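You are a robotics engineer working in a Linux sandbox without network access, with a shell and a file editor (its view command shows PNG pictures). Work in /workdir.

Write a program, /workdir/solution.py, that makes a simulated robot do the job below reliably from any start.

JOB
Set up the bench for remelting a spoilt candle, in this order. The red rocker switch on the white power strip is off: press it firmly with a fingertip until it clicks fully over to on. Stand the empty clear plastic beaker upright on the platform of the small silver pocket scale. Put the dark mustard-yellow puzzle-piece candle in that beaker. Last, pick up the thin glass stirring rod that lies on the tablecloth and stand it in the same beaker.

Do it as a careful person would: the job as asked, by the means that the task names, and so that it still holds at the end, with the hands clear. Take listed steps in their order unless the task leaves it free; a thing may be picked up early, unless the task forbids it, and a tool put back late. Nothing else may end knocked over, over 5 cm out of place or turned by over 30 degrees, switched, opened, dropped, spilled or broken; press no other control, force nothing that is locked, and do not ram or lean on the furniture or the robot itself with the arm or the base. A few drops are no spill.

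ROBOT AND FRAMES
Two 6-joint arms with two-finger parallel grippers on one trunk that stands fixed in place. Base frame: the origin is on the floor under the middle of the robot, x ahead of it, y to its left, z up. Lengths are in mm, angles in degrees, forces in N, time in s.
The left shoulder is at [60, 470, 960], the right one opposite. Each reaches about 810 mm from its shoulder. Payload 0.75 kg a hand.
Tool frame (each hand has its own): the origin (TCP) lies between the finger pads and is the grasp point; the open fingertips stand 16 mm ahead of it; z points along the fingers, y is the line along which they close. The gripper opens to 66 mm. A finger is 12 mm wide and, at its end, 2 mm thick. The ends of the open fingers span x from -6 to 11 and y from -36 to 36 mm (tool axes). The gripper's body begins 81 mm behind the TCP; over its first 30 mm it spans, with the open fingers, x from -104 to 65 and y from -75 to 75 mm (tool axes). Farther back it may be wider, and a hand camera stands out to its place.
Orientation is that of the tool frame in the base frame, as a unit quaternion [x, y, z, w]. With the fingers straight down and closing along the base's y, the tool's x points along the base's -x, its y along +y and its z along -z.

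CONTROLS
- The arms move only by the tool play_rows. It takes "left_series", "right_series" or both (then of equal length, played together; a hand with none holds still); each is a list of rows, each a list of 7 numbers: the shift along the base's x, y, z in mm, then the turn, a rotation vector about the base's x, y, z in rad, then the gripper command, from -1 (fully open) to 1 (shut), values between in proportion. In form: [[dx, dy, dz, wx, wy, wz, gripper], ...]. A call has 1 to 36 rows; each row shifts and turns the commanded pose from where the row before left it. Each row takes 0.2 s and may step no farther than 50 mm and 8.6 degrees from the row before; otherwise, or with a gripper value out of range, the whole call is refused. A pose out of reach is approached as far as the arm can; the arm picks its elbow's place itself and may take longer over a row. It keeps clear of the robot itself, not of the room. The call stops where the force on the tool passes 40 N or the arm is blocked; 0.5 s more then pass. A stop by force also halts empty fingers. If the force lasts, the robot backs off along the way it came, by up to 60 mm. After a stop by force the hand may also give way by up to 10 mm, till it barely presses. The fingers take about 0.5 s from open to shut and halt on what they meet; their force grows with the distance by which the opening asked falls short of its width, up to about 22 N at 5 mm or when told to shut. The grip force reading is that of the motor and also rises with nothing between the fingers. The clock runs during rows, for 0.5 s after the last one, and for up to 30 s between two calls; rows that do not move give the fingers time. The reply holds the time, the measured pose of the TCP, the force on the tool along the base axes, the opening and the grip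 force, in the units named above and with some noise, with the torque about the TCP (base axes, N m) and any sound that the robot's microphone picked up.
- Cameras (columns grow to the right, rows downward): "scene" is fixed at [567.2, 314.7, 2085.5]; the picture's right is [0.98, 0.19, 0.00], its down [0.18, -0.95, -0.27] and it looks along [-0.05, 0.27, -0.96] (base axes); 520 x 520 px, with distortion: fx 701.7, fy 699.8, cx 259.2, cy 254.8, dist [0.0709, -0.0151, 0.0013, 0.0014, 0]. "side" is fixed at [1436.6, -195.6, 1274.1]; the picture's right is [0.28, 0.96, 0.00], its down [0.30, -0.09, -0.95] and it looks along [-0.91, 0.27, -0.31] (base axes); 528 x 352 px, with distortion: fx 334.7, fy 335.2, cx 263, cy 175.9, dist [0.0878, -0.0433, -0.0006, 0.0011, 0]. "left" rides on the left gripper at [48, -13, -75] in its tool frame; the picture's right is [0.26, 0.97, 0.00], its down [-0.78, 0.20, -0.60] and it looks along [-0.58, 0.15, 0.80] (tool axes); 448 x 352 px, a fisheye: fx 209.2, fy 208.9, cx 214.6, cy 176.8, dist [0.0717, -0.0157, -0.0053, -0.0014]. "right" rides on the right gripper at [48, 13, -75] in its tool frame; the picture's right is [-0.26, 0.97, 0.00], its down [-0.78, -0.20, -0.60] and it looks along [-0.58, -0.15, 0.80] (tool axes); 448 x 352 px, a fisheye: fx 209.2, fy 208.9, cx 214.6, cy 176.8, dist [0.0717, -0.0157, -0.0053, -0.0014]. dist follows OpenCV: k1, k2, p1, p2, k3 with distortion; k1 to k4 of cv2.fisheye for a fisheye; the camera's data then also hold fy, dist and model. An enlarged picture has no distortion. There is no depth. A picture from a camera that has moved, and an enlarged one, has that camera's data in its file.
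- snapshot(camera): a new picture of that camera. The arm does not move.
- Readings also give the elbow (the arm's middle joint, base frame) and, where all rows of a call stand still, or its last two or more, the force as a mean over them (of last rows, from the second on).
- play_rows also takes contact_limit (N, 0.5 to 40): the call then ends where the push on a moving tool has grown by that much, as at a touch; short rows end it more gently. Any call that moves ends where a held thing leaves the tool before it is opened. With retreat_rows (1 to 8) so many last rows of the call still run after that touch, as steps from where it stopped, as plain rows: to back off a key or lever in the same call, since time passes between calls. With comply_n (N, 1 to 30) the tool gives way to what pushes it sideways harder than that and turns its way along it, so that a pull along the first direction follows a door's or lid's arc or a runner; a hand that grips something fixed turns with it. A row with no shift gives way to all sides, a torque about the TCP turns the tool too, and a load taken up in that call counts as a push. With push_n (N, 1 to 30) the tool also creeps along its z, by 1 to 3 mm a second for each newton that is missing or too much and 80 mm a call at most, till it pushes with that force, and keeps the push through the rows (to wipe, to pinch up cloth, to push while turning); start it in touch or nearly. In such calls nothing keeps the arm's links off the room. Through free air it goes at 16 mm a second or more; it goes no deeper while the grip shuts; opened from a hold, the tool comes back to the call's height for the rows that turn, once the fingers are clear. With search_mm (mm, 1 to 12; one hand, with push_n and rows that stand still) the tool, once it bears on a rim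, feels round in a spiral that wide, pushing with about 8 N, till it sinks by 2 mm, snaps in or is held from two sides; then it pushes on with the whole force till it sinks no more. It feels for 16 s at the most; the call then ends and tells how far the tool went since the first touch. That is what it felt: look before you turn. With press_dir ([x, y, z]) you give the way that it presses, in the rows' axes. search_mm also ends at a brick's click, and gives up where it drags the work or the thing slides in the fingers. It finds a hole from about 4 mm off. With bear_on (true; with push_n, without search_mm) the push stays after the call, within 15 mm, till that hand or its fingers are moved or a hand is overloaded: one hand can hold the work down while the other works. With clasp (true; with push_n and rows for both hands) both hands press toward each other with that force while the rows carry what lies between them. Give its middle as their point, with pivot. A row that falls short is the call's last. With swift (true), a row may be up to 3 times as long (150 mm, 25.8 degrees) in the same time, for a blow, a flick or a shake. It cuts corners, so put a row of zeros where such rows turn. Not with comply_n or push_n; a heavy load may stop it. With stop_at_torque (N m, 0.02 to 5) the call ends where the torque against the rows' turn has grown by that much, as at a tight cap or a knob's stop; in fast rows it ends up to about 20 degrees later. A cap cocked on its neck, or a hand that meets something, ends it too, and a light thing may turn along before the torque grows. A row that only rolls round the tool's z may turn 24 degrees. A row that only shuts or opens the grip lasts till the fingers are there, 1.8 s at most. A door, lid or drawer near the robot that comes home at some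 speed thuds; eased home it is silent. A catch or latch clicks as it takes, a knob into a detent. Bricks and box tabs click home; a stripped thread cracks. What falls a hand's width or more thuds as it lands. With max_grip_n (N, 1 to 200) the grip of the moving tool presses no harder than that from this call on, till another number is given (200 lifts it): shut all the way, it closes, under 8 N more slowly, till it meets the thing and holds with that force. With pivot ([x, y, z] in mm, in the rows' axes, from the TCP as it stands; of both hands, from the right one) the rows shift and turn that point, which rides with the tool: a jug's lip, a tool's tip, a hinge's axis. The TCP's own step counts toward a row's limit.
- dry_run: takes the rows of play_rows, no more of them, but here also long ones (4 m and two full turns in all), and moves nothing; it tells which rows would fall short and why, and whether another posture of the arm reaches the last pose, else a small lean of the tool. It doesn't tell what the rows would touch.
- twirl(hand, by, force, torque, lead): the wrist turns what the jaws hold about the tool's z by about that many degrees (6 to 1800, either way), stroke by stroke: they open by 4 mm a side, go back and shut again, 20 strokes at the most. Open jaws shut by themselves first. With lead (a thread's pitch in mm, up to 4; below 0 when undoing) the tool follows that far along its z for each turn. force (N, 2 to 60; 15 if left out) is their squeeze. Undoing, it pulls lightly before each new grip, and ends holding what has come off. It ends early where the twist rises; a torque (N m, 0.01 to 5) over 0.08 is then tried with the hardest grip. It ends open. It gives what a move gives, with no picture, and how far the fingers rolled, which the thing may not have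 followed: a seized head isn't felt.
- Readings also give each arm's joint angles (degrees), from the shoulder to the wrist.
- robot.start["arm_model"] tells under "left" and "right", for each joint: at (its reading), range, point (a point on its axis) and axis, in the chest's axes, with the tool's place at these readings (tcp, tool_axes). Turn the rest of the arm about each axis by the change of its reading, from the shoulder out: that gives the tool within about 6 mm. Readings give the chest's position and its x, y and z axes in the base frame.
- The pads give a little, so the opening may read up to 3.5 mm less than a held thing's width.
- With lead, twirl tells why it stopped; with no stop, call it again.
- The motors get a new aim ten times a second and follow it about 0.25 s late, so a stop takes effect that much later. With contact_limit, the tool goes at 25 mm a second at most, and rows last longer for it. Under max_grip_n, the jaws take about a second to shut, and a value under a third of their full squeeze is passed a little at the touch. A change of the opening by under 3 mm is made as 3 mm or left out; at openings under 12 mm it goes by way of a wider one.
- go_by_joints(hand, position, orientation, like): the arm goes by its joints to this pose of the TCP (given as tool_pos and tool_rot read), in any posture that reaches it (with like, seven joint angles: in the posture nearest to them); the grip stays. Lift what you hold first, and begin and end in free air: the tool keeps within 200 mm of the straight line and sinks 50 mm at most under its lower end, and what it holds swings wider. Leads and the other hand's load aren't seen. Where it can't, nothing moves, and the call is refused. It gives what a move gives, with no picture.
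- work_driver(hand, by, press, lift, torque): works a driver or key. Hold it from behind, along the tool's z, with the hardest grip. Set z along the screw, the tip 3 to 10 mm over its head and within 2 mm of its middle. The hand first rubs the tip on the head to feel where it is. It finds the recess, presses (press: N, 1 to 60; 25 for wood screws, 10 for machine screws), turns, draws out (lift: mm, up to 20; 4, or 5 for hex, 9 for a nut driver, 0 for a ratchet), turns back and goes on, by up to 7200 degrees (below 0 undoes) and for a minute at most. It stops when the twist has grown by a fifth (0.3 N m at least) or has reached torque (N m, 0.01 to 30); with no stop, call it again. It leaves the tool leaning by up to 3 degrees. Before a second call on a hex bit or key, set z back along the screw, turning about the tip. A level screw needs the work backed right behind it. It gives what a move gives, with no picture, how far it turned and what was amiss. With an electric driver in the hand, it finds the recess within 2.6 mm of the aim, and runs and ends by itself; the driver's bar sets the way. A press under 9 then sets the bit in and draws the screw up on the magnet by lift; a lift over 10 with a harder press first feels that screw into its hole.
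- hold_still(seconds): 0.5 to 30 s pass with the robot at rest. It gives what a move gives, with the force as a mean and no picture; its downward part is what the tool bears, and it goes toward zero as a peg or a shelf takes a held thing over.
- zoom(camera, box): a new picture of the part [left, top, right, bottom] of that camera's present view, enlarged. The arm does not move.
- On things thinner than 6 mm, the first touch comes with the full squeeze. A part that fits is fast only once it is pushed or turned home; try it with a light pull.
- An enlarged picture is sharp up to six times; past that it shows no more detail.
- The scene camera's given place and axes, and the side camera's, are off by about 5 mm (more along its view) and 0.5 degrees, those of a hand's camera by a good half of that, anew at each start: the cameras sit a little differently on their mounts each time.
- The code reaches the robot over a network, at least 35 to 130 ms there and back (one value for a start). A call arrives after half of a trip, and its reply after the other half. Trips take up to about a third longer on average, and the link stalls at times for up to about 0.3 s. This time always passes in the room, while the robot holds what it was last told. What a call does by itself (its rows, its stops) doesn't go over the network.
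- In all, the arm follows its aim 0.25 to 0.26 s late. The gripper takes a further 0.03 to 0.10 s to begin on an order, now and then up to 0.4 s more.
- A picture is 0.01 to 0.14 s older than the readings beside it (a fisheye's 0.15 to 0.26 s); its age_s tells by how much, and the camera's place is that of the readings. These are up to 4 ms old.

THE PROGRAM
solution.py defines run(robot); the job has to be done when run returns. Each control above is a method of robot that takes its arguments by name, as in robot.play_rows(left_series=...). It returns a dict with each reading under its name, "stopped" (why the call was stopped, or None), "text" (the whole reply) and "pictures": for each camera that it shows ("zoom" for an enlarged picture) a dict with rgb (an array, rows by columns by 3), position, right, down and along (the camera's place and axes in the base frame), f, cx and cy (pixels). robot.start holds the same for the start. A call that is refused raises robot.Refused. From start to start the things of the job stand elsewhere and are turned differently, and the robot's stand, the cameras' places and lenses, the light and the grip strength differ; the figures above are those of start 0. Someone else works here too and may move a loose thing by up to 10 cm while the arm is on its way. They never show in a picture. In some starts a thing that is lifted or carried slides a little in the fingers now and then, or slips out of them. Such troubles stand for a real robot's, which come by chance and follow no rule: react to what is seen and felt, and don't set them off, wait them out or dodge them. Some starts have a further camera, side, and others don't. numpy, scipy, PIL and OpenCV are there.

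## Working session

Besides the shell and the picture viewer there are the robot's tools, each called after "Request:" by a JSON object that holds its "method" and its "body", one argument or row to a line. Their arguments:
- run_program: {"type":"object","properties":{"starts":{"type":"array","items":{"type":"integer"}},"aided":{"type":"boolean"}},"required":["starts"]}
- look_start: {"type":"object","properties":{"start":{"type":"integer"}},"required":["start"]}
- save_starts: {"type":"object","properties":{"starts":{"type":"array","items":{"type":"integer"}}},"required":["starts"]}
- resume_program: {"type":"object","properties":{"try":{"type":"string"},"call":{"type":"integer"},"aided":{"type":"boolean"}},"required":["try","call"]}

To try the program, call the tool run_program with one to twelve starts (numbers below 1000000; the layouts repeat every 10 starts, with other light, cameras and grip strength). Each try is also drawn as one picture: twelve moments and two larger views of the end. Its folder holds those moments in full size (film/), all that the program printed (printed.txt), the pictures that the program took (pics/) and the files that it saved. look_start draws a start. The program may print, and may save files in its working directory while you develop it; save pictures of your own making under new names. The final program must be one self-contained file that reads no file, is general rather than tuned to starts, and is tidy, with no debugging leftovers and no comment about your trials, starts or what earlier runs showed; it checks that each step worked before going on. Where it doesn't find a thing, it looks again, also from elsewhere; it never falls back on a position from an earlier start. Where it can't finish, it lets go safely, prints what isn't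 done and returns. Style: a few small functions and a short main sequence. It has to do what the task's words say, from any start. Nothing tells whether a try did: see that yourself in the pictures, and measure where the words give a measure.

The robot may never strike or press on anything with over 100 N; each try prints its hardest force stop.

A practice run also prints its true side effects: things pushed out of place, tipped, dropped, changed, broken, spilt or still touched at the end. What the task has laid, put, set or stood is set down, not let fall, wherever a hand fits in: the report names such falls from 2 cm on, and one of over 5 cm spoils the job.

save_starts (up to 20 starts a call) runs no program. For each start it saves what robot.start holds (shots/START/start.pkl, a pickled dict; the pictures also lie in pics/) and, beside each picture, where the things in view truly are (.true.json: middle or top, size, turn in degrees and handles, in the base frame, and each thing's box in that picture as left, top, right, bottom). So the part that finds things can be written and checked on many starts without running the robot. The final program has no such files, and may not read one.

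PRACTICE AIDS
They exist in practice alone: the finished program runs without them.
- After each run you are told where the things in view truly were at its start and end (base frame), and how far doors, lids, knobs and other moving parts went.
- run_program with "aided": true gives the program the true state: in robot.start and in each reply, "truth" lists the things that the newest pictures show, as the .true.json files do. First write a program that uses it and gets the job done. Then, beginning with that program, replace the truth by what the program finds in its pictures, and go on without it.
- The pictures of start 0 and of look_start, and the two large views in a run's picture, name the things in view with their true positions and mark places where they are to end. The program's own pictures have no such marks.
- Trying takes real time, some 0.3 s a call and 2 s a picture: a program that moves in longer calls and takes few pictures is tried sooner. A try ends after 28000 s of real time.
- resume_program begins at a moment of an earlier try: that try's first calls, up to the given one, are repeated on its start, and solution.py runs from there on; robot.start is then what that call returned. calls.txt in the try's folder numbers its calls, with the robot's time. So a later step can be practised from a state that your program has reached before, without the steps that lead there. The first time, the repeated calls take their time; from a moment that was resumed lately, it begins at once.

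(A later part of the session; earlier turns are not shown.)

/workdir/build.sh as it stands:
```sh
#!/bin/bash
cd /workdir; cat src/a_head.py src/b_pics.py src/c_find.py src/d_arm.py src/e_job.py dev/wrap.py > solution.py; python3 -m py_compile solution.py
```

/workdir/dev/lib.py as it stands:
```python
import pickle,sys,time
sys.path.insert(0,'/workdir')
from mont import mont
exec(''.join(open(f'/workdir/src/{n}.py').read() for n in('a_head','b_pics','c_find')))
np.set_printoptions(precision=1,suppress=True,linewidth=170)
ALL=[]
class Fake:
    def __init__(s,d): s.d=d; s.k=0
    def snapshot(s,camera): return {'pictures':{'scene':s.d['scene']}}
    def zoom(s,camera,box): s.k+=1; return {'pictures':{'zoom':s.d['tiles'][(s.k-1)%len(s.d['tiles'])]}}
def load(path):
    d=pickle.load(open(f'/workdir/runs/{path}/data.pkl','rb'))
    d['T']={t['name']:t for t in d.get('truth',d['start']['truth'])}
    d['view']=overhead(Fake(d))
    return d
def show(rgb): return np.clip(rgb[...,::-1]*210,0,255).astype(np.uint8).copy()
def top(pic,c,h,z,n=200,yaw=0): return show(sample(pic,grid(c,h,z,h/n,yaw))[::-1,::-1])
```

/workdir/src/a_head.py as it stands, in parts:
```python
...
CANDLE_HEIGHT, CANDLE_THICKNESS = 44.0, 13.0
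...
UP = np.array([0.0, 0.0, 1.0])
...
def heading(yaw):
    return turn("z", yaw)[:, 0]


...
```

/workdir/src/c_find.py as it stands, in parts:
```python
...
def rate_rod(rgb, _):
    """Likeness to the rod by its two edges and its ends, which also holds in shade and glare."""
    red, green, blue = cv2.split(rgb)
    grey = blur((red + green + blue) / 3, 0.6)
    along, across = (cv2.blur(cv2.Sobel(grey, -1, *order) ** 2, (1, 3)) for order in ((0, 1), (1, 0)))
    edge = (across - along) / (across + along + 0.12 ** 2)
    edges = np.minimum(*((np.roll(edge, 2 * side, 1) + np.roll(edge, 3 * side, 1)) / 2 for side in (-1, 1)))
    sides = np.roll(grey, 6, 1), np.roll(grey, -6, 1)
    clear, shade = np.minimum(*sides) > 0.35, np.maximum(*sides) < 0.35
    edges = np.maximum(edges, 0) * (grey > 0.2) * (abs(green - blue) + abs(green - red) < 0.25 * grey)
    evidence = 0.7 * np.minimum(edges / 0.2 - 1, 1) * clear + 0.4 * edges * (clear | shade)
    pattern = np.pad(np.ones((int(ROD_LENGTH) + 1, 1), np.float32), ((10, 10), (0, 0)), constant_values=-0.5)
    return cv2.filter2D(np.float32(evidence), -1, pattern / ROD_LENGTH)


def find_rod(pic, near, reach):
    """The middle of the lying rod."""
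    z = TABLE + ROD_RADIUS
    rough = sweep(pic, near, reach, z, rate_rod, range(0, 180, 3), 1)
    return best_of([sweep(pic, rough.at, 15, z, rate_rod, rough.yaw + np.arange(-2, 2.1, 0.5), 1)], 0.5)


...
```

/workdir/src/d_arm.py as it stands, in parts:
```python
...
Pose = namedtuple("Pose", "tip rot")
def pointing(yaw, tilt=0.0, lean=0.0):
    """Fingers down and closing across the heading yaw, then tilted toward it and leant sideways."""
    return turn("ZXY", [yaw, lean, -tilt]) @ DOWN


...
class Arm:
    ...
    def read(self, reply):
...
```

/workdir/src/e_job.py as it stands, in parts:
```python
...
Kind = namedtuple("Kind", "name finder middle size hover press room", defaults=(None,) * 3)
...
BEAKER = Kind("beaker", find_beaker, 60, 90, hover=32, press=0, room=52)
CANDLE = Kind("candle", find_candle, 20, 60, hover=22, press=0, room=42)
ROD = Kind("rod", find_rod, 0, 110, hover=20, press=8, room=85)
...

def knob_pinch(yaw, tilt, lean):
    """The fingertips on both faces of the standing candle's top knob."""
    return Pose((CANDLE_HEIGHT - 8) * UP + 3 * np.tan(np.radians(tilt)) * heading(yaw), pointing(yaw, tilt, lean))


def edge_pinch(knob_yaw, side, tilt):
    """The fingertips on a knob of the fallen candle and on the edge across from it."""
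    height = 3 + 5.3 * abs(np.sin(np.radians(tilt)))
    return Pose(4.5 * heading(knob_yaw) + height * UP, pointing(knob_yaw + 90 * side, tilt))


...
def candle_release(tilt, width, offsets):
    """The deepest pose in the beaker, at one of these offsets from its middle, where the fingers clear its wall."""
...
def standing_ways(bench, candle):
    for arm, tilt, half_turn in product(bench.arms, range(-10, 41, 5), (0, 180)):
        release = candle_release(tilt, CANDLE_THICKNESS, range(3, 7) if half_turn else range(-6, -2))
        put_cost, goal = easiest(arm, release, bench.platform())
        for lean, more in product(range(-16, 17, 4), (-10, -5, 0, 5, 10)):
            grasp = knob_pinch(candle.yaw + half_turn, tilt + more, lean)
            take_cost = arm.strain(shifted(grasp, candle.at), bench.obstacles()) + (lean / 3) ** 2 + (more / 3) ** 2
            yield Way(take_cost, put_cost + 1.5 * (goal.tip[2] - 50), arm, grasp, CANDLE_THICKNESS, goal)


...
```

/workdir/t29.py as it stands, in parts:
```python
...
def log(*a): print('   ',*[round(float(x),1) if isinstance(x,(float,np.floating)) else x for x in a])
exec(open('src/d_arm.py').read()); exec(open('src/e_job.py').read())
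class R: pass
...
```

```bash
cd /workdir && python3 - <<'E'
import re
p='src/c_find.py'; s=open(p).read()
s=s.replace("edge = (across - along) / (across + along + 0.12 ** 2)","edge = (across - along) / (across + along + (0.08 * np.maximum(grey, 0.2)) ** 2)")
s=s.replace("rough.yaw + np.arange(-2, 2.1, 0.5), 1)], 0.5)","rough.yaw + np.arange(-2, 2.1, 0.5), 1)], 0.35)")
open(p,'w').write(s)
p='src/e_job.py'; s=open(p).read()
old=s[s.index("def knob_pinch"):s.index("def edge_pinch")]
new='''def face_pinch(yaw, tilt, lean):
    """The fingers on both faces of the standing candle, half way down it, so that a slide doesn't lose it."""
    rot = pointing(yaw, tilt, lean)
    return Pose(CANDLE_HEIGHT * (0.75 * UP - 0.25 * rot[:, 2] / rot[2, 2]), rot)


'''
s=s.replace(old,new)
s=s.replace('''        release = candle_release(tilt, CANDLE_THICKNESS, range(3, 7) if half_turn else range(-6, -2))
''','''        ahead = round(face_pinch(0, tilt, 0).tip[0] - 4.5 * heading(half_turn)[0])
        release = candle_release(tilt, CANDLE_THICKNESS, range(ahead - 2, ahead + 2))
''')
s=s.replace("grasp = knob_pinch(","grasp = face_pinch(")
s=s.replace('CANDLE = Kind("candle", find_candle, 20, 60, hover=22,','CANDLE = Kind("candle", find_candle, 20, 60, hover=36,')
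open(p,'w').write(s)
E
./build.sh; cat t30.py; python3 t29.py 0 | grep -A0 "way candle" | cut -c1-170
```

```text
exec(open('/workdir/dev/cache.py').read())
import re
for run in sys.argv[1:]:
    R=rec(run); est=R['est']; L=open(f'runs/{run}/log.txt').read()
    m=re.search(r'find scale Thing\(at=array\(\[(.*?)\]',L); sc=np.array([float(x) for x in m.group(1).split(',')])
    off=np.array([t for t in R['start']['truth'] if t['name']=='scale platform'][0]['top'])-sc
    print(run,'off',off); inhand=None; poses=dict(est)
    for i,(n,k,r) in enumerate(R['rec']):
        if n=='look': poses[i+1]=dict(k,width=None,look=1)
    w=0
    for i in sorted(poses):
        e=poses[i]; w=e['width'] if e['width'] is not None else w
        r=R['rec'][i-1-('look' in e)][2]; T={t['name']:t for t in r.get('truth',[])}.get('glass stirring rod')
        if T is None or not 2<w<6: inhand=None if not 2<w<6 else inhand; continue
        c=np.array(T['centre'])-off
        if np.linalg.norm(c-e['tip'])>60: continue
        loc=e['rot'].T@(c-e['tip'])
        if inhand is None: inhand=loc
        print('  ',i,'look' if 'look' in e else '    ','z',round(e['tip'][2]),'in hand',loc,'world err',e['rot']@(loc-inhand),'tilt',T['tilt'],'foot z',T['foot_top_z'][0], R['rec'][i-1][2].get('good',''))
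    way candle 3.3 18.3 left [-82.  20.   4.] [ 1.3 -3.9 22. ] goal [ 9.6  2.8 62. ] giver 3.0 left taker 18.3 left
--
    way candle 13.2 28.6 left [-118.   35.    8.] [-2.3 -7.6 22. ] goal [ 8.4 -8.6 69. ] giver 0.1 right taker 28.6 left
--
    way candle 4.4 28.8 left [-176.   25.    0.] [-5.1 -0.4 22. ] goal [ 8.5 -8.5 69. ] giver 0.8 left taker 28.8 left
--
    way candle 1.4 33.9 right [-74.  35.   0.] [ 2.1 -7.4 22. ] goal [ 8.9  9.5 72. ] giver 0.7 right taker 33.0 left
--
    way candle 0.7 31.6 left [-106.   25.   -0.] [-1.4 -4.9 22. ] goal [ 1.4 -1.4 71. ] giver 0.1 right taker 24.1 left
--
    way candle 0.3 13.6 left [-38.  15.   0.] [ 2.3 -1.8 22. ] goal [ 6.9 -4.1 59. ] giver 0.2 left taker 13.6 left
--
    way candle 80.2 18.0 left [ 18.  25. -16.] [ 6.  -1.4 22. ] goal [ 8.4 -5.4 62. ] giver 0.4 right taker 15.1 left
--
    way candle 2.6 18.1 left [-4. 20.  0.] [ 4.  -0.3 22. ] goal [ 7.4 -6.7 62. ] giver 1.9 left taker 18.1 left
--
    way candle 25.5 18.0 left [ 10.  20. -12.] [ 4.4 -1.6 22. ] goal [ 7.4 -6.7 62. ] giver 0.4 right taker 15.7 left
--
    way candle 1.2 18.0 left [42. 20.  0.] [ 3.   2.7 22. ] goal [ 8.5 -5.2 62. ] giver 0.8 left taker 18.0 left
```

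Request:
{"method": "run_program", "body": {
  "starts": [62,63,76,78,70,71],
  "aided": true
}}

```text
start 62: the program ran to its end; ended at 210 s after 194 calls; force stops 0; side effects: none; picture: runs/021_start62/film.png
truly, at the start (base frame, mm): power strip switch middle [519.0, 263.0, 790.0], turned to -12.0 degrees (shut -12.0, open 12.0); plastic beaker middle [473.0, -116.0, 805.0], turned 112.0 degrees; scale platform top [504.0, 20.0, 777.0], turned -90.0 degrees; puzzle piece candle middle [352.0, 81.0, 782.0], turned 2.0 degrees; glass stirring rod middle [275.0, -20.0, 762.0], turned -90.0 degrees; wax beaker top [473.0, -116.0, 764.0], turned 112.0 degrees; tare key middle [440.0, 6.0, 775.0], slid to -0.0 (shut 0.0, open 2.0); scale power key middle [440.0, 34.0, 775.0], slid to -0.0 (shut 0.0, open 2.0); pocket scale middle [480.0, 20.0, 768.0], turned -90.0 degrees; hot plate cord middle [538.0, 207.0, 749.0]; power strip middle [563.0, 263.0, 774.0], turned -90.0 degrees; paper tissue middle [573.0, -187.0, 762.0], its own corners [[595.0, -142.0, 760.0], [591.0, -141.0, 761.0], [590.0, -141.0, 761.0], [594.0, -143.0, 762.0]], 29% lying open; paper tissue middle [574.0, -202.0, 765.0], its own corners [[588.0, -154.0, 762.0], [584.0, -154.0, 762.0], [584.0, -154.0, 763.0], [588.0, -155.0, 764.0]], 28% lying open; hot plate plug middle [600.0, 263.0, 790.0], turned -90.0 degrees; paper tissue middle [581.0, -214.0, 767.0], its own corners [[585.0, -164.0, 766.0], [581.0, -164.0, 766.0], [581.0, -164.0, 767.0], [585.0, -165.0, 767.0]], 29% lying open
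truly, at the end (base frame, mm): power strip switch middle [519.0, 262.0, 790.0], turned to 12.0 degrees (shut -12.0, open 12.0); plastic beaker middle [498.0, 17.0, 822.0], turned 88.0 degrees; scale platform top [504.0, 20.0, 777.0], turned -90.0 degrees; puzzle piece candle middle [502.0, 11.0, 803.0], turned 140.0 degrees; glass stirring rod middle [516.0, 29.0, 851.0], turned -93.0 degrees; wax beaker top [498.0, 17.0, 781.0], turned 88.0 degrees
truly, parts that move: power strip switch turns from -12 (shut) to 12 (open) degrees: -12 at the start, -12 to 12 on the way, 12 at the end; tare key slides from 0 (shut) to 2 (open) mm: -0 at the start, -0 to -0 on the way, -0 at the end; scale power key slides from 0 (shut) to 2 (open) mm: -0 at the start, -0 to -0 on the way, -0 at the end; heat dial turns from 0 (shut) to 180 (open) degrees: 0 at the start, 0 to 0 on the way, 0 at the end
Done.

start 63: the program ran to its end; ended at 198 s after 188 calls; force stops 0; side effects: none; picture: runs/021_start63/film.png
truly, at the start (base frame, mm): power strip switch middle [519.0, 263.0, 790.0], turned to -12.0 degrees (shut -12.0, open 12.0); plastic beaker middle [474.0, -96.0, 805.0], turned -159.0 degrees; scale platform top [504.0, 20.0, 777.0], turned -90.0 degrees; puzzle piece candle middle [454.0, -178.0, 782.0], turned 109.0 degrees; glass stirring rod middle [275.0, -20.0, 762.0], turned -90.0 degrees; wax beaker top [474.0, -96.0, 764.0], turned -159.0 degrees; scale power key middle [440.0, 34.0, 775.0], slid to -0.0 (shut 0.0, open 2.0); tare key middle [440.0, 6.0, 775.0], slid to -0.0 (shut 0.0, open 2.0); pocket scale middle [480.0, 20.0, 768.0], turned -90.0 degrees; hot plate cord middle [538.0, 207.0, 749.0]; power strip middle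 [563.0, 263.0, 774.0], turned -90.0 degrees
truly, at the end (base frame, mm): power strip switch middle [519.0, 263.0, 790.0], turned to 12.0 degrees (shut -12.0, open 12.0); plastic beaker middle [506.0, 21.0, 822.0], turned -135.0 degrees; scale platform top [504.0, 20.0, 777.0], turned -90.0 degrees; puzzle piece candle middle [501.0, 16.0, 803.0], turned -134.0 degrees; glass stirring rod middle [519.0, 35.0, 849.0], turned -49.0 degrees; wax beaker top [506.0, 21.0, 781.0], turned -135.0 degrees
truly, parts that move: power strip switch turns from -12 (shut) to 12 (open) degrees: -12 at the start, -12 to 12 on the way, 12 at the end; scale power key slides from 0 (shut) to 2 (open) mm: -0 at the start, -0 to -0 on the way, -0 at the end; tare key slides from 0 (shut) to 2 (open) mm: -0 at the start, -0 to -0 on the way, -0 at the end; heat dial turns from 0 (shut) to 180 (open) degrees: 0 at the start, 0 to 0 on the way, 0 at the end
Done.

start 76: the program ran to its end; ended at 217 s after 213 calls; force stops 0; side effects: none; picture: runs/021_start76/film.png
truly, at the start (base frame, mm): power strip switch middle [569.0, 413.0, 790.0], turned to -12.0 degrees (shut -12.0, open 12.0); plastic beaker middle [429.0, 30.0, 805.0], turned -148.0 degrees; scale platform top [554.0, 170.0, 777.0], turned -90.0 degrees; puzzle piece candle middle [407.0, -51.0, 782.0], turned -165.0 degrees; glass stirring rod middle [325.0, 130.0, 762.0], turned -90.0 degrees; wax beaker top [429.0, 30.0, 764.0], turned -148.0 degrees; scale power key middle [490.0, 184.0, 775.0], slid to -0.0 (shut 0.0, open 2.0); tare key middle [490.0, 156.0, 775.0], slid to -0.0 (shut 0.0, open 2.0); pocket scale middle [530.0, 170.0, 768.0], turned -90.0 degrees; hot plate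 cord middle [588.0, 357.0, 749.0]
truly, at the end (base frame, mm): power strip switch middle [569.0, 413.0, 790.0], turned to 12.0 degrees (shut -12.0, open 12.0); plastic beaker middle [557.0, 166.0, 822.0], turned -111.0 degrees; scale platform top [554.0, 170.0, 777.0], turned -90.0 degrees; puzzle piece candle middle [552.0, 168.0, 803.0], turned 143.0 degrees; glass stirring rod middle [580.0, 181.0, 860.0], turned -96.0 degrees; wax beaker top [557.0, 166.0, 781.0], turned -111.0 degrees
truly, parts that move: power strip switch turns from -12 (shut) to 12 (open) degrees: -12 at the start, -12 to 12 on the way, 12 at the end; scale power key slides from 0 (shut) to 2 (open) mm: -0 at the start, -0 to -0 on the way, -0 at the end; tare key slides from 0 (shut) to 2 (open) mm: -0 at the start, -0 to -0 on the way, -0 at the end; heat dial turns from 0 (shut) to 180 (open) degrees: 0 at the start, 0 to 0 on the way, 0 at the end
the beaker is no longer seen where it was
Done.

start 78: the program ran to its end; ended at 215 s after 202 calls; force stops 0; side effects: none; picture: runs/021_start78/film.png
truly, at the start (base frame, mm): power strip switch middle [519.0, 313.0, 790.0], turned to -12.0 degrees (shut -12.0, open 12.0); plastic beaker middle [447.0, -80.0, 805.0], turned -80.0 degrees; scale platform top [504.0, 70.0, 777.0], turned -90.0 degrees; puzzle piece candle middle [364.0, -68.0, 782.0], turned -173.0 degrees; glass stirring rod middle [275.0, 30.0, 762.0], turned -90.0 degrees; wax beaker top [447.0, -80.0, 764.0], turned -80.0 degrees; tare key middle [440.0, 56.0, 775.0], slid to -0.0 (shut 0.0, open 2.0); scale power key middle [440.0, 84.0, 775.0], slid to -0.0 (shut 0.0, open 2.0); pocket scale middle [480.0, 70.0, 768.0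], turned -90.0 degrees; hot plate cord middle [538.0, 257.0, 749.0]; power strip middle [563.0, 313.0, 774.0], turned -90.0 degrees
truly, at the end (base frame, mm): power strip switch middle [519.0, 313.0, 790.0], turned to 12.0 degrees (shut -12.0, open 12.0); plastic beaker middle [500.0, 65.0, 822.0], turned -47.0 degrees; scale platform top [504.0, 70.0, 777.0], turned -90.0 degrees; puzzle piece candle middle [503.0, 60.0, 803.0], turned 145.0 degrees; glass stirring rod middle [518.0, 61.0, 848.0], turned -100.0 degrees; wax beaker top [500.0, 65.0, 781.0], turned -47.0 degrees
truly, parts that move: power strip switch turns from -12 (shut) to 12 (open) degrees: -12 at the start, -12 to 12 on the way, 12 at the end; tare key slides from 0 (shut) to 2 (open) mm: -0 at the start, -0 to -0 on the way, -0 at the end; scale power key slides from 0 (shut) to 2 (open) mm: -0 at the start, -0 to -0 on the way, -0 at the end; heat dial turns from 0 (shut) to 180 (open) degrees: 0 at the start, 0 to 0 on the way, 0 at the end
Done.

start 70: the program ran to its end; ended at 304 s after 346 calls; force stops 0; side effects: wax beaker tipped; picture: runs/021_start70/film.png
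truly, at the start (base frame, mm): power strip switch middle [464.0, 836.0, 790.0], turned to -12.0 degrees (shut -12.0, open 12.0); plastic beaker middle [734.0, 498.0, 805.0], turned -144.0 degrees; scale platform top [625.0, 653.0, 777.0], turned -45.0 degrees; puzzle piece candle middle [616.0, 418.0, 782.0], turned 100.0 degrees; glass stirring rod middle [491.0, 463.0, 762.0], turned -45.0 degrees; wax beaker top [734.0, 498.0, 764.0], turned -144.0 degrees
truly, at the end (base frame, mm): power strip switch middle [464.0, 836.0, 790.0], turned to 12.0 degrees (shut -12.0, open 12.0); plastic beaker middle [682.0, 552.0, 794.0], turned -140.0 degrees; scale platform top [625.0, 654.0, 777.0], turned -45.0 degrees; puzzle piece candle middle [672.0, 564.0, 786.0], turned 130.0 degrees; glass stirring rod middle [712.0, 516.0, 767.0], turned 53.0 degrees; wax beaker top [655.0, 584.0, 793.0], turned -140.0 degrees
truly, parts that move: power strip switch turns from -12 (shut) to 12 (open) degrees: -12 at the start, -12 to 12 on the way, 12 at the end; tare key slides from 0 (shut) to 2 (open) mm: -0 at the start, -0 to -0 on the way, -0 at the end; scale power key slides from 0 (shut) to 2 (open) mm: -0 at the start, -0 to -0 on the way, -0 at the end; heat dial turns from 0 (shut) to 180 (open) degrees: 0 at the start, 0 to 0 on the way, 0 at the end
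the beaker is not to be seen
the beaker is not to be seen
the beaker is not to be seen
the beaker is not to be seen
the beaker is not to be seen
Not done: stand the beaker on the scale; put the candle in the beaker; stand the rod in the beaker

start 71: the program ran to its end; ended at 225 s after 198 calls; force stops 0; side effects: none; picture: runs/021_start71/film.png
truly, at the start (base frame, mm): power strip switch middle [519.0, 263.0, 790.0], turned to -12.0 degrees (shut -12.0, open 12.0); plastic beaker middle [398.0, -105.0, 805.0], turned -34.0 degrees; scale platform top [504.0, 20.0, 777.0], turned -90.0 degrees; puzzle piece candle middle [312.0, -108.0, 782.0], turned 60.0 degrees; glass stirring rod middle [275.0, -20.0, 762.0], turned -90.0 degrees; wax beaker top [398.0, -105.0, 764.0], turned -34.0 degrees; scale power key middle [440.0, 34.0, 775.0], slid to -0.0 (shut 0.0, open 2.0); tare key middle [440.0, 6.0, 775.0], slid to -0.0 (shut 0.0, open 2.0); pocket scale middle [480.0, 20.0, 768.0], turned -90.0 degrees; paper tissue middle [573.0, -187.0, 762.0], its own corners [[595.0, -142.0, 760.0], [591.0, -141.0, 761.0], [590.0, -141.0, 761.0], [594.0, -143.0, 762.0]], 29% lying open; paper tissue middle [574.0, -202.0, 765.0], its own corners [[588.0, -154.0, 762.0], [584.0, -153.0, 762.0], [584.0, -154.0, 763.0], [588.0, -155.0, 764.0]], 28% lying open; hot plate cord middle [538.0, 207.0, 749.0]; paper tissue middle [581.0, -213.0, 767.0], its own corners [[585.0, -164.0, 766.0], [581.0, -164.0, 766.0], [581.0, -164.0, 767.0], [585.0, -164.0, 767.0]], 29% lying open; power strip middle [563.0, 263.0, 774.0], turned -90.0 degrees; hot plate plug middle [600.0, 263.0, 790.0], turned -90.0 degrees; empty tealight tin middle [663.0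, 302.0, 847.0], turned -74.0 degrees
truly, at the end (base frame, mm): power strip switch middle [519.0, 263.0, 790.0], turned to 12.0 degrees (shut -12.0, open 12.0); plastic beaker middle [501.0, 13.0, 822.0], turned -9.0 degrees; scale platform top [504.0, 20.0, 777.0], turned -90.0 degrees; puzzle piece candle middle [502.0, 12.0, 803.0], turned 134.0 degrees; glass stirring rod middle [519.0, 0.0, 851.0], turned -80.0 degrees; wax beaker top [501.0, 13.0, 781.0], turned -9.0 degrees
truly, parts that move: power strip switch turns from -12 (shut) to 12 (open) degrees: -12 at the start, -12 to 12 on the way, 12 at the end; scale power key slides from 0 (shut) to 2 (open) mm: -0 at the start, -0 to -0 on the way, -0 at the end; tare key slides from 0 (shut) to 2 (open) mm: -0 at the start, -0 to -0 on the way, -0 at the end; heat dial turns from 0 (shut) to 180 (open) degrees: 0 at the start, 0 to 0 on the way, 0 at the end
Done.
```

```bash
cd /workdir && sed -n '/STEP put the candle/,/beaker is not to be/p' runs/021_start70/log.txt | cut -c1-175 | grep -v "^on scale\|^patch" | sed -n '14,95p'; python3 dev/rec.py 021_start70 60 215 0 0 bcr | awk '{print}' | tail -62
```

```text
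  #111 t=97 l n=1 tip [621.3 402.1 804. ] lag [-2.3 -0.1 -0.6] ang [-79.8  20.1   0.4] F [5.7 0.7 6.5] w 34.2 
  #112 t=98 l n=1 tip [619.6 401.6 797. ] lag [-3.5 -0.7 -0.6] ang [-79.9  20.2   0.4] F [5.7 0.4 5.5] w 34.2 
  #113 t=99 l n=1 tip [619.6 401.5 789.1] lag [-3.8 -1.1 -1.5] ang [-79.9  20.1   0.2] F [0.8 1.1 5.1] w 34.2 
  #114 t=100 l n=1 tip [618.8 401.7 785.4] lag [-4.9 -1.5 -2.1] ang [-80.1  20.1   0.1] F [-4.3  0.2  6.1] w 34.2 
  #115 t=101 l n=1 tip [617.9 402.2 778.8] lag [-7.2 -1.7 -5.4] ang [-80.1  20.1  -0.4] F [-21.4  -1.2   4.1] w 34.2 
  #116 t=102 l n=1 tip [622.4 402.3 782.4] lag [-5.4 -1.9 -4.9] ang [-80.1  20.1   0.1] F [-24.1  -1.    1.8] w 34.2 
  #117 t=103 l n=1 tip [622.4 402.5 782.2] lag [-3.4 -1.9 -5.1] ang [-80.1  20.1   0.1] F [8.3 0.1 3.4] w 34.2 
  #118 t=104 l n=1 tip [617.3 402.9 776.4] lag [ -6.3  -1.5 -11. ] ang [-80.1  20.   -0.7] F [14.8 -0.1 -0.6] w 34.2 
  #119 t=105 l n=1 tip [619.2 402.5 780.3] lag [ -7.5  -1.6 -12.7] ang [-80.1  20.1  -0.6] F [-17.8  -1.5  -0.4] w 34.2 
  #120 t=106 l n=0 tip [619.4 403.2 781. ] lag [ -7.3  -1.  -12. ] ang [-80.1  19.9  -0.6] F [-17.   -0.2  -0.1] w 12.0 
  #121 t=108 l n=5 tip [629.7 401.5 815.4] lag [ -9.1  -1.2 -27.9] ang [-79.8  21.1   2.4] F [ 4.2  0.  -8.3] w 12.0 
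  #122 t=115 l n=31 tip [641.5 642.4 950.2] lag [-3.2 -3.3 -8.1] ang [18.1 18.3  0.3] F [-22.8  -8.   -5.5] w 12.0 
  look #124 sure=True jump [0.5 1.6 0.4] [-0.1 -0.1 -0.1] tip [642.  644.  950.6] q [-18.2, 40.8, 0.0, 47.7, 2.2, 72.4, 2.0]
  #125 t=116 l n=2 tip [642.2 643.  910.2] lag [ -0.9  -1.  -13.7] ang [17.  18.8 -0.2] F [15.7  3.9  3.2] w 12.0 
  #126 t=118 l n=1 tip [641.7 643.8 910.2] lag [ -2.6  -1.8 -13.7] ang [17.  18.8 -0.2] F [-13.8  -4.2  -2.5] w 12.0 
  #127 t=118 l n=1 tip [643.4 644.5 913.3] lag [ -2.7  -2.  -10.6] ang [17.1 19.  -0.1] F [-22.5  -7.3  -4.8] w 12.0 
  look #129 sure=True jump [-0.2  0.1 -0.1] [ 0.1 -0.1 -0. ] tip [643.2 644.6 913.2] q [-18.4, 40.9, 0.0, 54.9, 2.9, 64.4, 0.8]
sight beaker Thing(at=array([632.8, 640.7, 777. ], dtype=float32), yaw=0, score=0.45773083, fallen=False) was [633.8 641.7 777. ] 0 located True
  #131 t=120 l n=1 tip [644.3 645.  910.1] lag [-1.4 -1.2 -6.7] ang [17.1 19.7 -0.1] F [9.2 2.5 5.7] w 12.0 
  #132 t=121 l n=1 tip [642.4 644.5 901.4] lag [-2.2 -0.8 -8.4] ang [17.1 19.3 -0.2] F [10.9  3.6  5.4] w 12.0 
  #133 t=122 l n=1 tip [643.  643.  896.3] lag [-1.7 -1.8 -6.4] ang [16.7 19.5 -0.4] F [8.8 2.7 5.1] w 12.0 
  #134 t=123 l n=1 tip [644.2 643.  893.3] lag [-0.3 -2.  -2.4] ang [16.6 20.  -0.4] F [5.9 1.7 5.1] w 12.0 
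  #135 t=124 l n=1 tip [642.9 643.  886.4] lag [-0.7 -2.1 -2.3] ang [16.4 19.8 -0.5] F [5.9 0.8 5.9] w 12.0 
  #136 t=125 l n=1 tip [641.  643.  878.4] lag [-2.3 -2.4 -3.3] ang [16.3 19.8 -0.5] F [6.5 0.5 5.5] w 12.0 
  #137 t=126 l n=1 tip [640.8 643.9 871.4] lag [-3.3 -1.7 -3.3] ang [16.2 19.9 -0.6] F [3.8 0.2 5.9] w 12.0 
  #138 t=127 l n=1 tip [642.3 643.9 864.8] lag [-2.5 -1.4 -2.8] ang [16.3 20.1 -0.5] F [4.7 1.3 5.9] w 12.0 
  #139 t=128 l n=1 tip [642.5 644.1 859.4] lag [-2.3 -1.  -1.2] ang [16.3 20.1 -0.5] F [5.3 0.5 6.4] w 12.0 
  #140 t=129 l n=1 tip [642.5 644.2 851.8] lag [-2.2 -0.6 -1.8] ang [16.3 19.9 -0.5] F [5.7 2.6 5.1] w 12.0 
  #141 t=130 l n=1 tip [643.1 644.4 845.3] lag [-1.6 -0.1 -1.3] ang [16.2 20.1 -0.5] F [5.1 1.9 5.3] w 12.0 
  #142 t=131 l n=1 tip [642.2 643.9 838.7] lag [-2.1 -0.  -1.7] ang [16.2 19.9 -0.6] F [2.6 0.5 5.4] w 12.0 
  #143 t=132 l n=0 tip [641.7 643.6 836.5] lag [-2.6 -0.3 -3.8] ang [16.2 19.9 -0.6] F [-13.6  -4.5   1.5] w 17.8 
  #144 t=134 l n=6 tip [648.5 645.9 877.7] lag [ -4.4  -0.8 -28.1] ang [16.2 23.7 -0.4] F [22.3  8.4 -1.7] w 17.8 
  #145 t=135 l n=1 tip [649.3 646.1 887.4] lag [ -4.4  -0.9 -30.3] ang [16.1 24.6 -0.4] F [ 8.9  3.5 -6.7] w 17.8 
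  #146 t=139 l n=17 tip [ 244.9  460.9 1102.7] lag [3.5 3.4 1.8] ang [ 1.1  0.9 -0.9] F [9.4 1.9 5.4] w 17.8 
standing None
STEP stand the rod in the beaker
find rod Thing(at=array([493.6, 455.4, 762.5], dtype=float32), yaw=45.0, score=0.9781047701835632, fallen=False)
way rod 2.92 -12.42 left [ 45. -10.   0.] [27.6 27.6  0.4] goal [ 14.8 -10.7 124.3] giver 2.78 left taker -14.87 left
  #157 t=150 l n=15 tip [516.5 478.3 819.7] lag [-2.3 -1.1  1.7] ang [ 43.2 -10.2  -0.4] F [ 3.8 -0.4  6.4] w 25.8 
  look #159 sure=False jump [0. 0. 0.] [0. 0. 0.] tip [516.5 478.3 819.7] q [-6.4, 34.6, 0.0, 84.0, 9.6, 68.7, 36.0]
  #160 t=151 l n=2 tip [518.3 480.7 793.7] lag [-2.9 -2.   2.9] ang [44.6 -9.7 -0.4] F [ 3.4 -0.2  5.8] w 25.8 
  #161 t=152 l n=1 tip [516.  483.6 778.5] lag [-7.7 -1.3 -1.6] ang [ 44.9 -10.4   0.2] F [-16.2  -2.9   4.7] w 25.8 
  #162 t=153 l n=1 tip [523.2 484.4 777.9] lag [-5.8  0.2 -2.1] ang [ 45.  -10.   -0.2] F [-19.4  -1.9   3.3] w 25.8 
  #163 t=154 l n=1 tip [523.2 483.9 777.9] lag [-3.8  1.2 -2.1] ang [ 45.  -10.1  -0.1] F [1.1 1.2 3.2] w 25.8 
  #164 t=155 l n=1 tip [522.4 482.7 776.8] lag [-2.6  0.8 -3.2] ang [ 44.9 -10.1  -0.1] F [8.1 2.  2.9] w 25.8 
  #165 t=156 l n=1 tip [520.  482.6 776. ] lag [ -3.7   0.4 -10.2] ang [ 45.  -10.5   0.2] F [ 9.3  1.1 -3.6] w 25.8 
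  look #167 sure=False jump [0. 0. 0.] [0. 0. 0.] tip [520.  482.6 776. ] q [-6.8, 40.0, 0.0, 83.5, 9.6, 64.4, 36.9]
sight rod Thing(at=array([488. , 449.7, 762.5], dtype=float32), yaw=45.5, score=0.8141385316848755, fallen=False) was [493.6 455.4 762.5] 45.0 located False
  #169 t=158 l n=1 tip [521.2 482.6 775.7] lag [-3.3  0.2 -3.5] ang [ 45.  -10.2   0. ] F [6.6 0.1 2.7] w 25.8 
  #170 t=159 l n=1 tip [523.  482.7 772.3] lag [-1.6  0.2  0.2] ang [45.1 -9.8 -0.3] F [4.8 0.7 4.8] w 25.8 
  #171 t=160 l n=1 tip [522.4 482.3 766.3] lag [-1.3 -0.2 -0.4] ang [45.  -9.8 -0.3] F [2.4 0.3 6.4] w 25.8 
  #172 t=161 l n=1 tip [521.5 482.2 763. ] lag [-1.  -0.8 -0.3] ang [45.  -9.8 -0.4] F [ 4.6 -0.6  5.4] w 25.8 
  #173 t=162 l n=1 tip [521.9 482.3 762.4] lag [-0.7 -0.7  7.1] ang [45.  -9.7 -0.5] F [ 2.3  0.8 16. ] w 26.6 
  #174 t=163 l n=0 tip [520.8 484.6 762.3] lag [-1.7  1.6  6.9] ang [45.1 -9.9 -0.3] F [-12.8   1.   16.9] w 3.6 
  #175 t=165 l n=5 tip [532.  483.2 785.7] lag [ -9.3  -0.7 -20.3] ang [45.  -7.2 -2.8] F [13.3  0.9 -6.9] w 3.6 
  #176 t=166 l n=2 tip [536.7 483.6 798.6] lag [ -9.2  -0.5 -21.9] ang [44.7 -6.  -3.9] F [ 7.7  1.2 -8.4] w 3.6 
  #177 t=172 l n=29 tip [ 656.6  621.1 1039. ] lag [-0.1 -3.4 -1.9] ang [48.3 74.8  1.6] F [-2.3  0.3  4.5] w 3.6 
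  #178 t=174 l n=2 tip [ 649.9  630.8 1011.7] lag [  0.2  -3.2 -12. ] ang [46.7 73.3  1. ] F [11.6 -1.1  0.6] w 3.6 
  #179 t=174 l n=1 tip [ 648.   631.2 1008.6] lag [ -0.9  -2.8 -25.5] ang [46.8 72.2  1.9] F [10.4 -1.1 -6. ] w 3.6 
  #180 t=176 l n=2 tip [ 649.5  631.4 1018.2] lag [ -0.6  -1.9 -29.6] ang [46.9 73.8  0.3] F [ 0.2 -2.  -8.7] w 3.6 
  #181 t=177 l n=1 tip [ 650.9  631.4 1021.2] lag [  0.7  -1.5 -19.9] ang [46.8 74.6 -0.5] F [ 9.3 -0.2 -2. ] w 3.6 
  #182 t=178 l n=1 tip [ 649.9  630.7 1019.2] lag [  0.3  -1.6 -15. ] ang [46.6 74.8 -1. ] F [13.7  1.5 -1. ] w 3.6 
  #183 t=179 l n=1 tip [ 649.7  630.5 1018.1] lag [ 0.1 -1.7 -9.2] ang [46.6 75.3 -1.3] F [7.7 0.2 1.5] w 3.6 
  #184 t=180 l n=1 tip [ 649.9  630.3 1018.1] lag [ 0.3 -1.8 -2.3] ang [46.3 75.8 -1.9] F [ 3.8 -0.5  5. ] w 3.6 
  #185 t=180 l n=1 tip [ 648.7  630.8 1012.8] lag [-0.8 -1.4 -0.6] ang [46.2 75.9 -2. ] F [2.9 0.6 5.6] w 3.6 
  #186 t=181 l n=1 tip [ 648.   631.3 1006. ] lag [-1.9 -0.6 -0.4] ang [46.1 75.8 -2.1] F [3.4 0.1 5.4] w 3.6 
  #187 t=182 l n=1 tip [649.8 630.7 997.5] lag [-1.  -0.8 -1.8] ang [45.9 75.8 -2.1] F [3.3 1.6 5.9] w 3.6 
  #188 t=183 l n=1 tip [648.9 630.7 990.6] lag [-1.8 -0.6 -1.7] ang [46.  75.8 -2.1] F [3.1 1.2 6.1] w 3.6 
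  #189 t=184 l n=1 tip [649.6 630.4 984.3] lag [-1.4 -0.8 -1. ] ang [45.8 75.7 -2.2] F [2.6 1.1 5.9] w 3.6 
  #190 t=185 l n=1 tip [650.4 630.3 977.5] lag [-0.6 -0.9 -0.7] ang [45.7 75.8 -2.2] F [3.  0.8 4.9] w 3.6 
  #191 t=186 l n=1 tip [650.3 630.3 970.5] lag [-0.3 -0.9 -0.7] ang [45.8 75.7 -2.3] F [3.9 1.8 5.7] w 3.6 
  #192 t=187 l n=1 tip [650.4 630.2 962.7] lag [ 0.3 -1.1 -1.5] ang [45.8 75.8 -2.2] F [3.7 0.4 6.5] w 3.6 
  #193 t=188 l n=1 tip [650.7 630.  955.3] lag [ 0.9 -1.4 -1.8] ang [45.7 75.8 -2.3] F [4.4 0.9 4.8] w 3.6 
  #194 t=189 l n=1 tip [649.9 629.6 949.2] lag [ 0.7 -2.  -0.8] ang [45.5 75.8 -2.3] F [3.4 1.  5.1] w 3.6 
  #195 t=190 l n=1 tip [648.5 629.3 942.1] lag [-0.5 -2.6 -0.9] ang [45.5 75.6 -2.3] F [ 2.9 -0.6  6. ] w 3.6 
  #196 t=191 l n=1 tip [649.3 629.3 935. ] lag [-0.3 -3.2 -0.9] ang [45.4 75.6 -2.3] F [2.2 0.8 6. ] w 3.6 
  #197 t=192 l n=1 tip [649.3 630.4 928.6] lag [-0.4 -2.7 -0.3] ang [45.4 75.6 -2.3] F [3.9 0.1 5.7] w 3.6 
  #198 t=193 l n=1 tip [648.6 630.6 920.9] lag [-1.2 -2.5 -0.9] ang [45.3 75.6 -2.3] F [4.4 0.1 4.3] w 3.6 
  #199 t=194 l n=1 tip [648.4 630.4 913.8] lag [-1.9 -2.6 -0.9] ang [45.3 75.6 -2.3] F [0.6 0.4 5.5] w 3.6 
  #200 t=195 l n=1 tip [648.2 630.7 905.6] lag [-2.6 -2.4 -2. ] ang [45.4 75.6 -2.2] F [0.5 0.3 4.9] w 3.6 
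  #201 t=196 l n=1 tip [648.4 630.4 898.6] lag [-3.1 -2.5 -1.9] ang [45.2 75.5 -2.1] F [-5.  -0.4  5.5] w 3.6 
  #202 t=197 l n=1 tip [649.8 630.2 894.8] lag [-2.3 -2.7  1.2] ang [45.2 75.9 -2.7] F [-10.4  -1.3   8.5] w 3.6 
140 c [633, 648, 850] yaw -164.0 tilt 5 z [826.0, 875.0]
141 c [634, 648, 844] yaw -164.0 tilt 5 z [819.0, 868.0]
142 c [633, 648, 837] yaw -164.0 tilt 5 z [813.0, 861.0]
143 b [633, 647, 822] yaw -121.0 tilt 0 z [777.0, 868.0]
143 c [639, 644, 803] yaw -172.0 tilt 0 z [781.0, 825.0]
174 r [490, 464, 762] yaw -45.0 tilt 90 z [760.0, 765.0]
175 r [501, 463, 784] yaw -45.0 tilt 92 z [778.0, 789.0]
176 r [506, 464, 796] yaw -45.0 tilt 93 z [789.0, 803.0]
177 r [649, 624, 1001] yaw -33.0 tilt 174 z [921.0, 1081.0]
178 r [642, 632, 973] yaw -34.0 tilt 173 z [894.0, 1053.0]
179 r [639, 633, 971] yaw -34.0 tilt 172 z [891.0, 1050.0]
180 r [642, 633, 980] yaw -34.0 tilt 173 z [900.0, 1060.0]
181 r [644, 633, 983] yaw -34.0 tilt 174 z [903.0, 1063.0]
182 r [643, 632, 981] yaw -34.0 tilt 174 z [901.0, 1061.0]
183 r [643, 632, 979] yaw -34.0 tilt 175 z [900.0, 1059.0]
184 r [644, 632, 980] yaw -34.0 tilt 175 z [900.0, 1059.0]
185 r [643, 632, 974] yaw -34.0 tilt 175 z [894.0, 1054.0]
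186 r [643, 633, 968] yaw -34.0 tilt 175 z [888.0, 1048.0]
187 r [644, 632, 959] yaw -35.0 tilt 175 z [879.0, 1039.0]
188 r [644, 632, 952] yaw -35.0 tilt 175 z [873.0, 1032.0]
189 r [644, 632, 946] yaw -35.0 tilt 175 z [866.0, 1026.0]
190 r [645, 632, 939] yaw -35.0 tilt 175 z [860.0, 1019.0]
191 r [645, 632, 932] yaw -35.0 tilt 175 z [852.0, 1012.0]
192 r [645, 632, 925] yaw -35.0 tilt 175 z [845.0, 1005.0]
193 r [645, 631, 917] yaw -35.0 tilt 175 z [837.0, 997.0]
194 r [644, 631, 911] yaw -35.0 tilt 175 z [831.0, 991.0]
195 r [643, 631, 904] yaw -35.0 tilt 175 z [824.0, 984.0]
196 r [644, 631, 897] yaw -35.0 tilt 175 z [817.0, 977.0]
197 r [644, 632, 891] yaw -35.0 tilt 175 z [811.0, 971.0]
198 r [643, 632, 883] yaw -35.0 tilt 175 z [803.0, 963.0]
199 r [643, 632, 876] yaw -35.0 tilt 175 z [796.0, 956.0]
200 r [643, 632, 868] yaw -35.0 tilt 175 z [788.0, 948.0]
201 b [633, 647, 822] yaw -120.0 tilt 0 z [777.0, 868.0]
201 c [639, 644, 803] yaw -172.0 tilt 0 z [781.0, 826.0]
201 r [643, 632, 861] yaw -35.0 tilt 174 z [781.0, 941.0]
202 b [650, 629, 823] yaw -123.0 tilt 27 z [763.0, 884.0]
202 c [650, 634, 804] yaw 158.0 tilt 26 z [774.0, 834.0]
202 r [645, 630, 857] yaw -27.0 tilt 173 z [778.0, 937.0]
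203 b [651, 625, 821] yaw -126.0 tilt 25 z [762.0, 880.0]
203 c [651, 627, 801] yaw 145.0 tilt 25 z [771.0, 830.0]
203 r [645, 628, 854] yaw -18.0 tilt 169 z [776.0, 933.0]
204 b [652, 624, 821] yaw -128.0 tilt 25 z [763.0, 879.0]
204 c [651, 625, 800] yaw 144.0 tilt 25 z [771.0, 830.0]
204 r [645, 627, 854] yaw -18.0 tilt 167 z [776.0, 933.0]
205 b [652, 623, 821] yaw -128.0 tilt 25 z [762.0, 879.0]
205 c [652, 625, 800] yaw 144.0 tilt 25 z [771.0, 830.0]
205 r [646, 626, 854] yaw -18.0 tilt 167 z [776.0, 933.0]
206 b [652, 623, 821] yaw -127.0 tilt 25 z [762.0, 879.0]
206 c [652, 624, 800] yaw 144.0 tilt 25 z [770.0, 830.0]
206 r [646, 626, 854] yaw -19.0 tilt 167 z [775.0, 932.0]
207 b [657, 617, 818] yaw -125.0 tilt 19 z [761.0, 874.0]
207 c [659, 618, 797] yaw 146.0 tilt 19 z [769.0, 826.0]
207 r [648, 622, 849] yaw -17.0 tilt 163 z [772.0, 927.0]
208 b [683, 553, 794] yaw -140.0 tilt 88 z [756.0, 833.0]
208 c [673, 565, 786] yaw 71.0 tilt 88 z [764.0, 809.0]
208 r [712, 517, 767] yaw 54.0 tilt 86 z [759.0, 776.0]
209 b [682, 553, 794] yaw -140.0 tilt 88 z [757.0, 832.0]
209 c [673, 564, 786] yaw 105.0 tilt 89 z [764.0, 809.0]
209 r [712, 516, 767] yaw 54.0 tilt 86 z [759.0, 775.0]
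210 b [682, 552, 794] yaw -140.0 tilt 88 z [758.0, 831.0]
210 c [672, 564, 786] yaw 130.0 tilt 89 z [764.0, 808.0]
210 r [712, 516, 767] yaw 53.0 tilt 87 z [759.0, 775.0]
```

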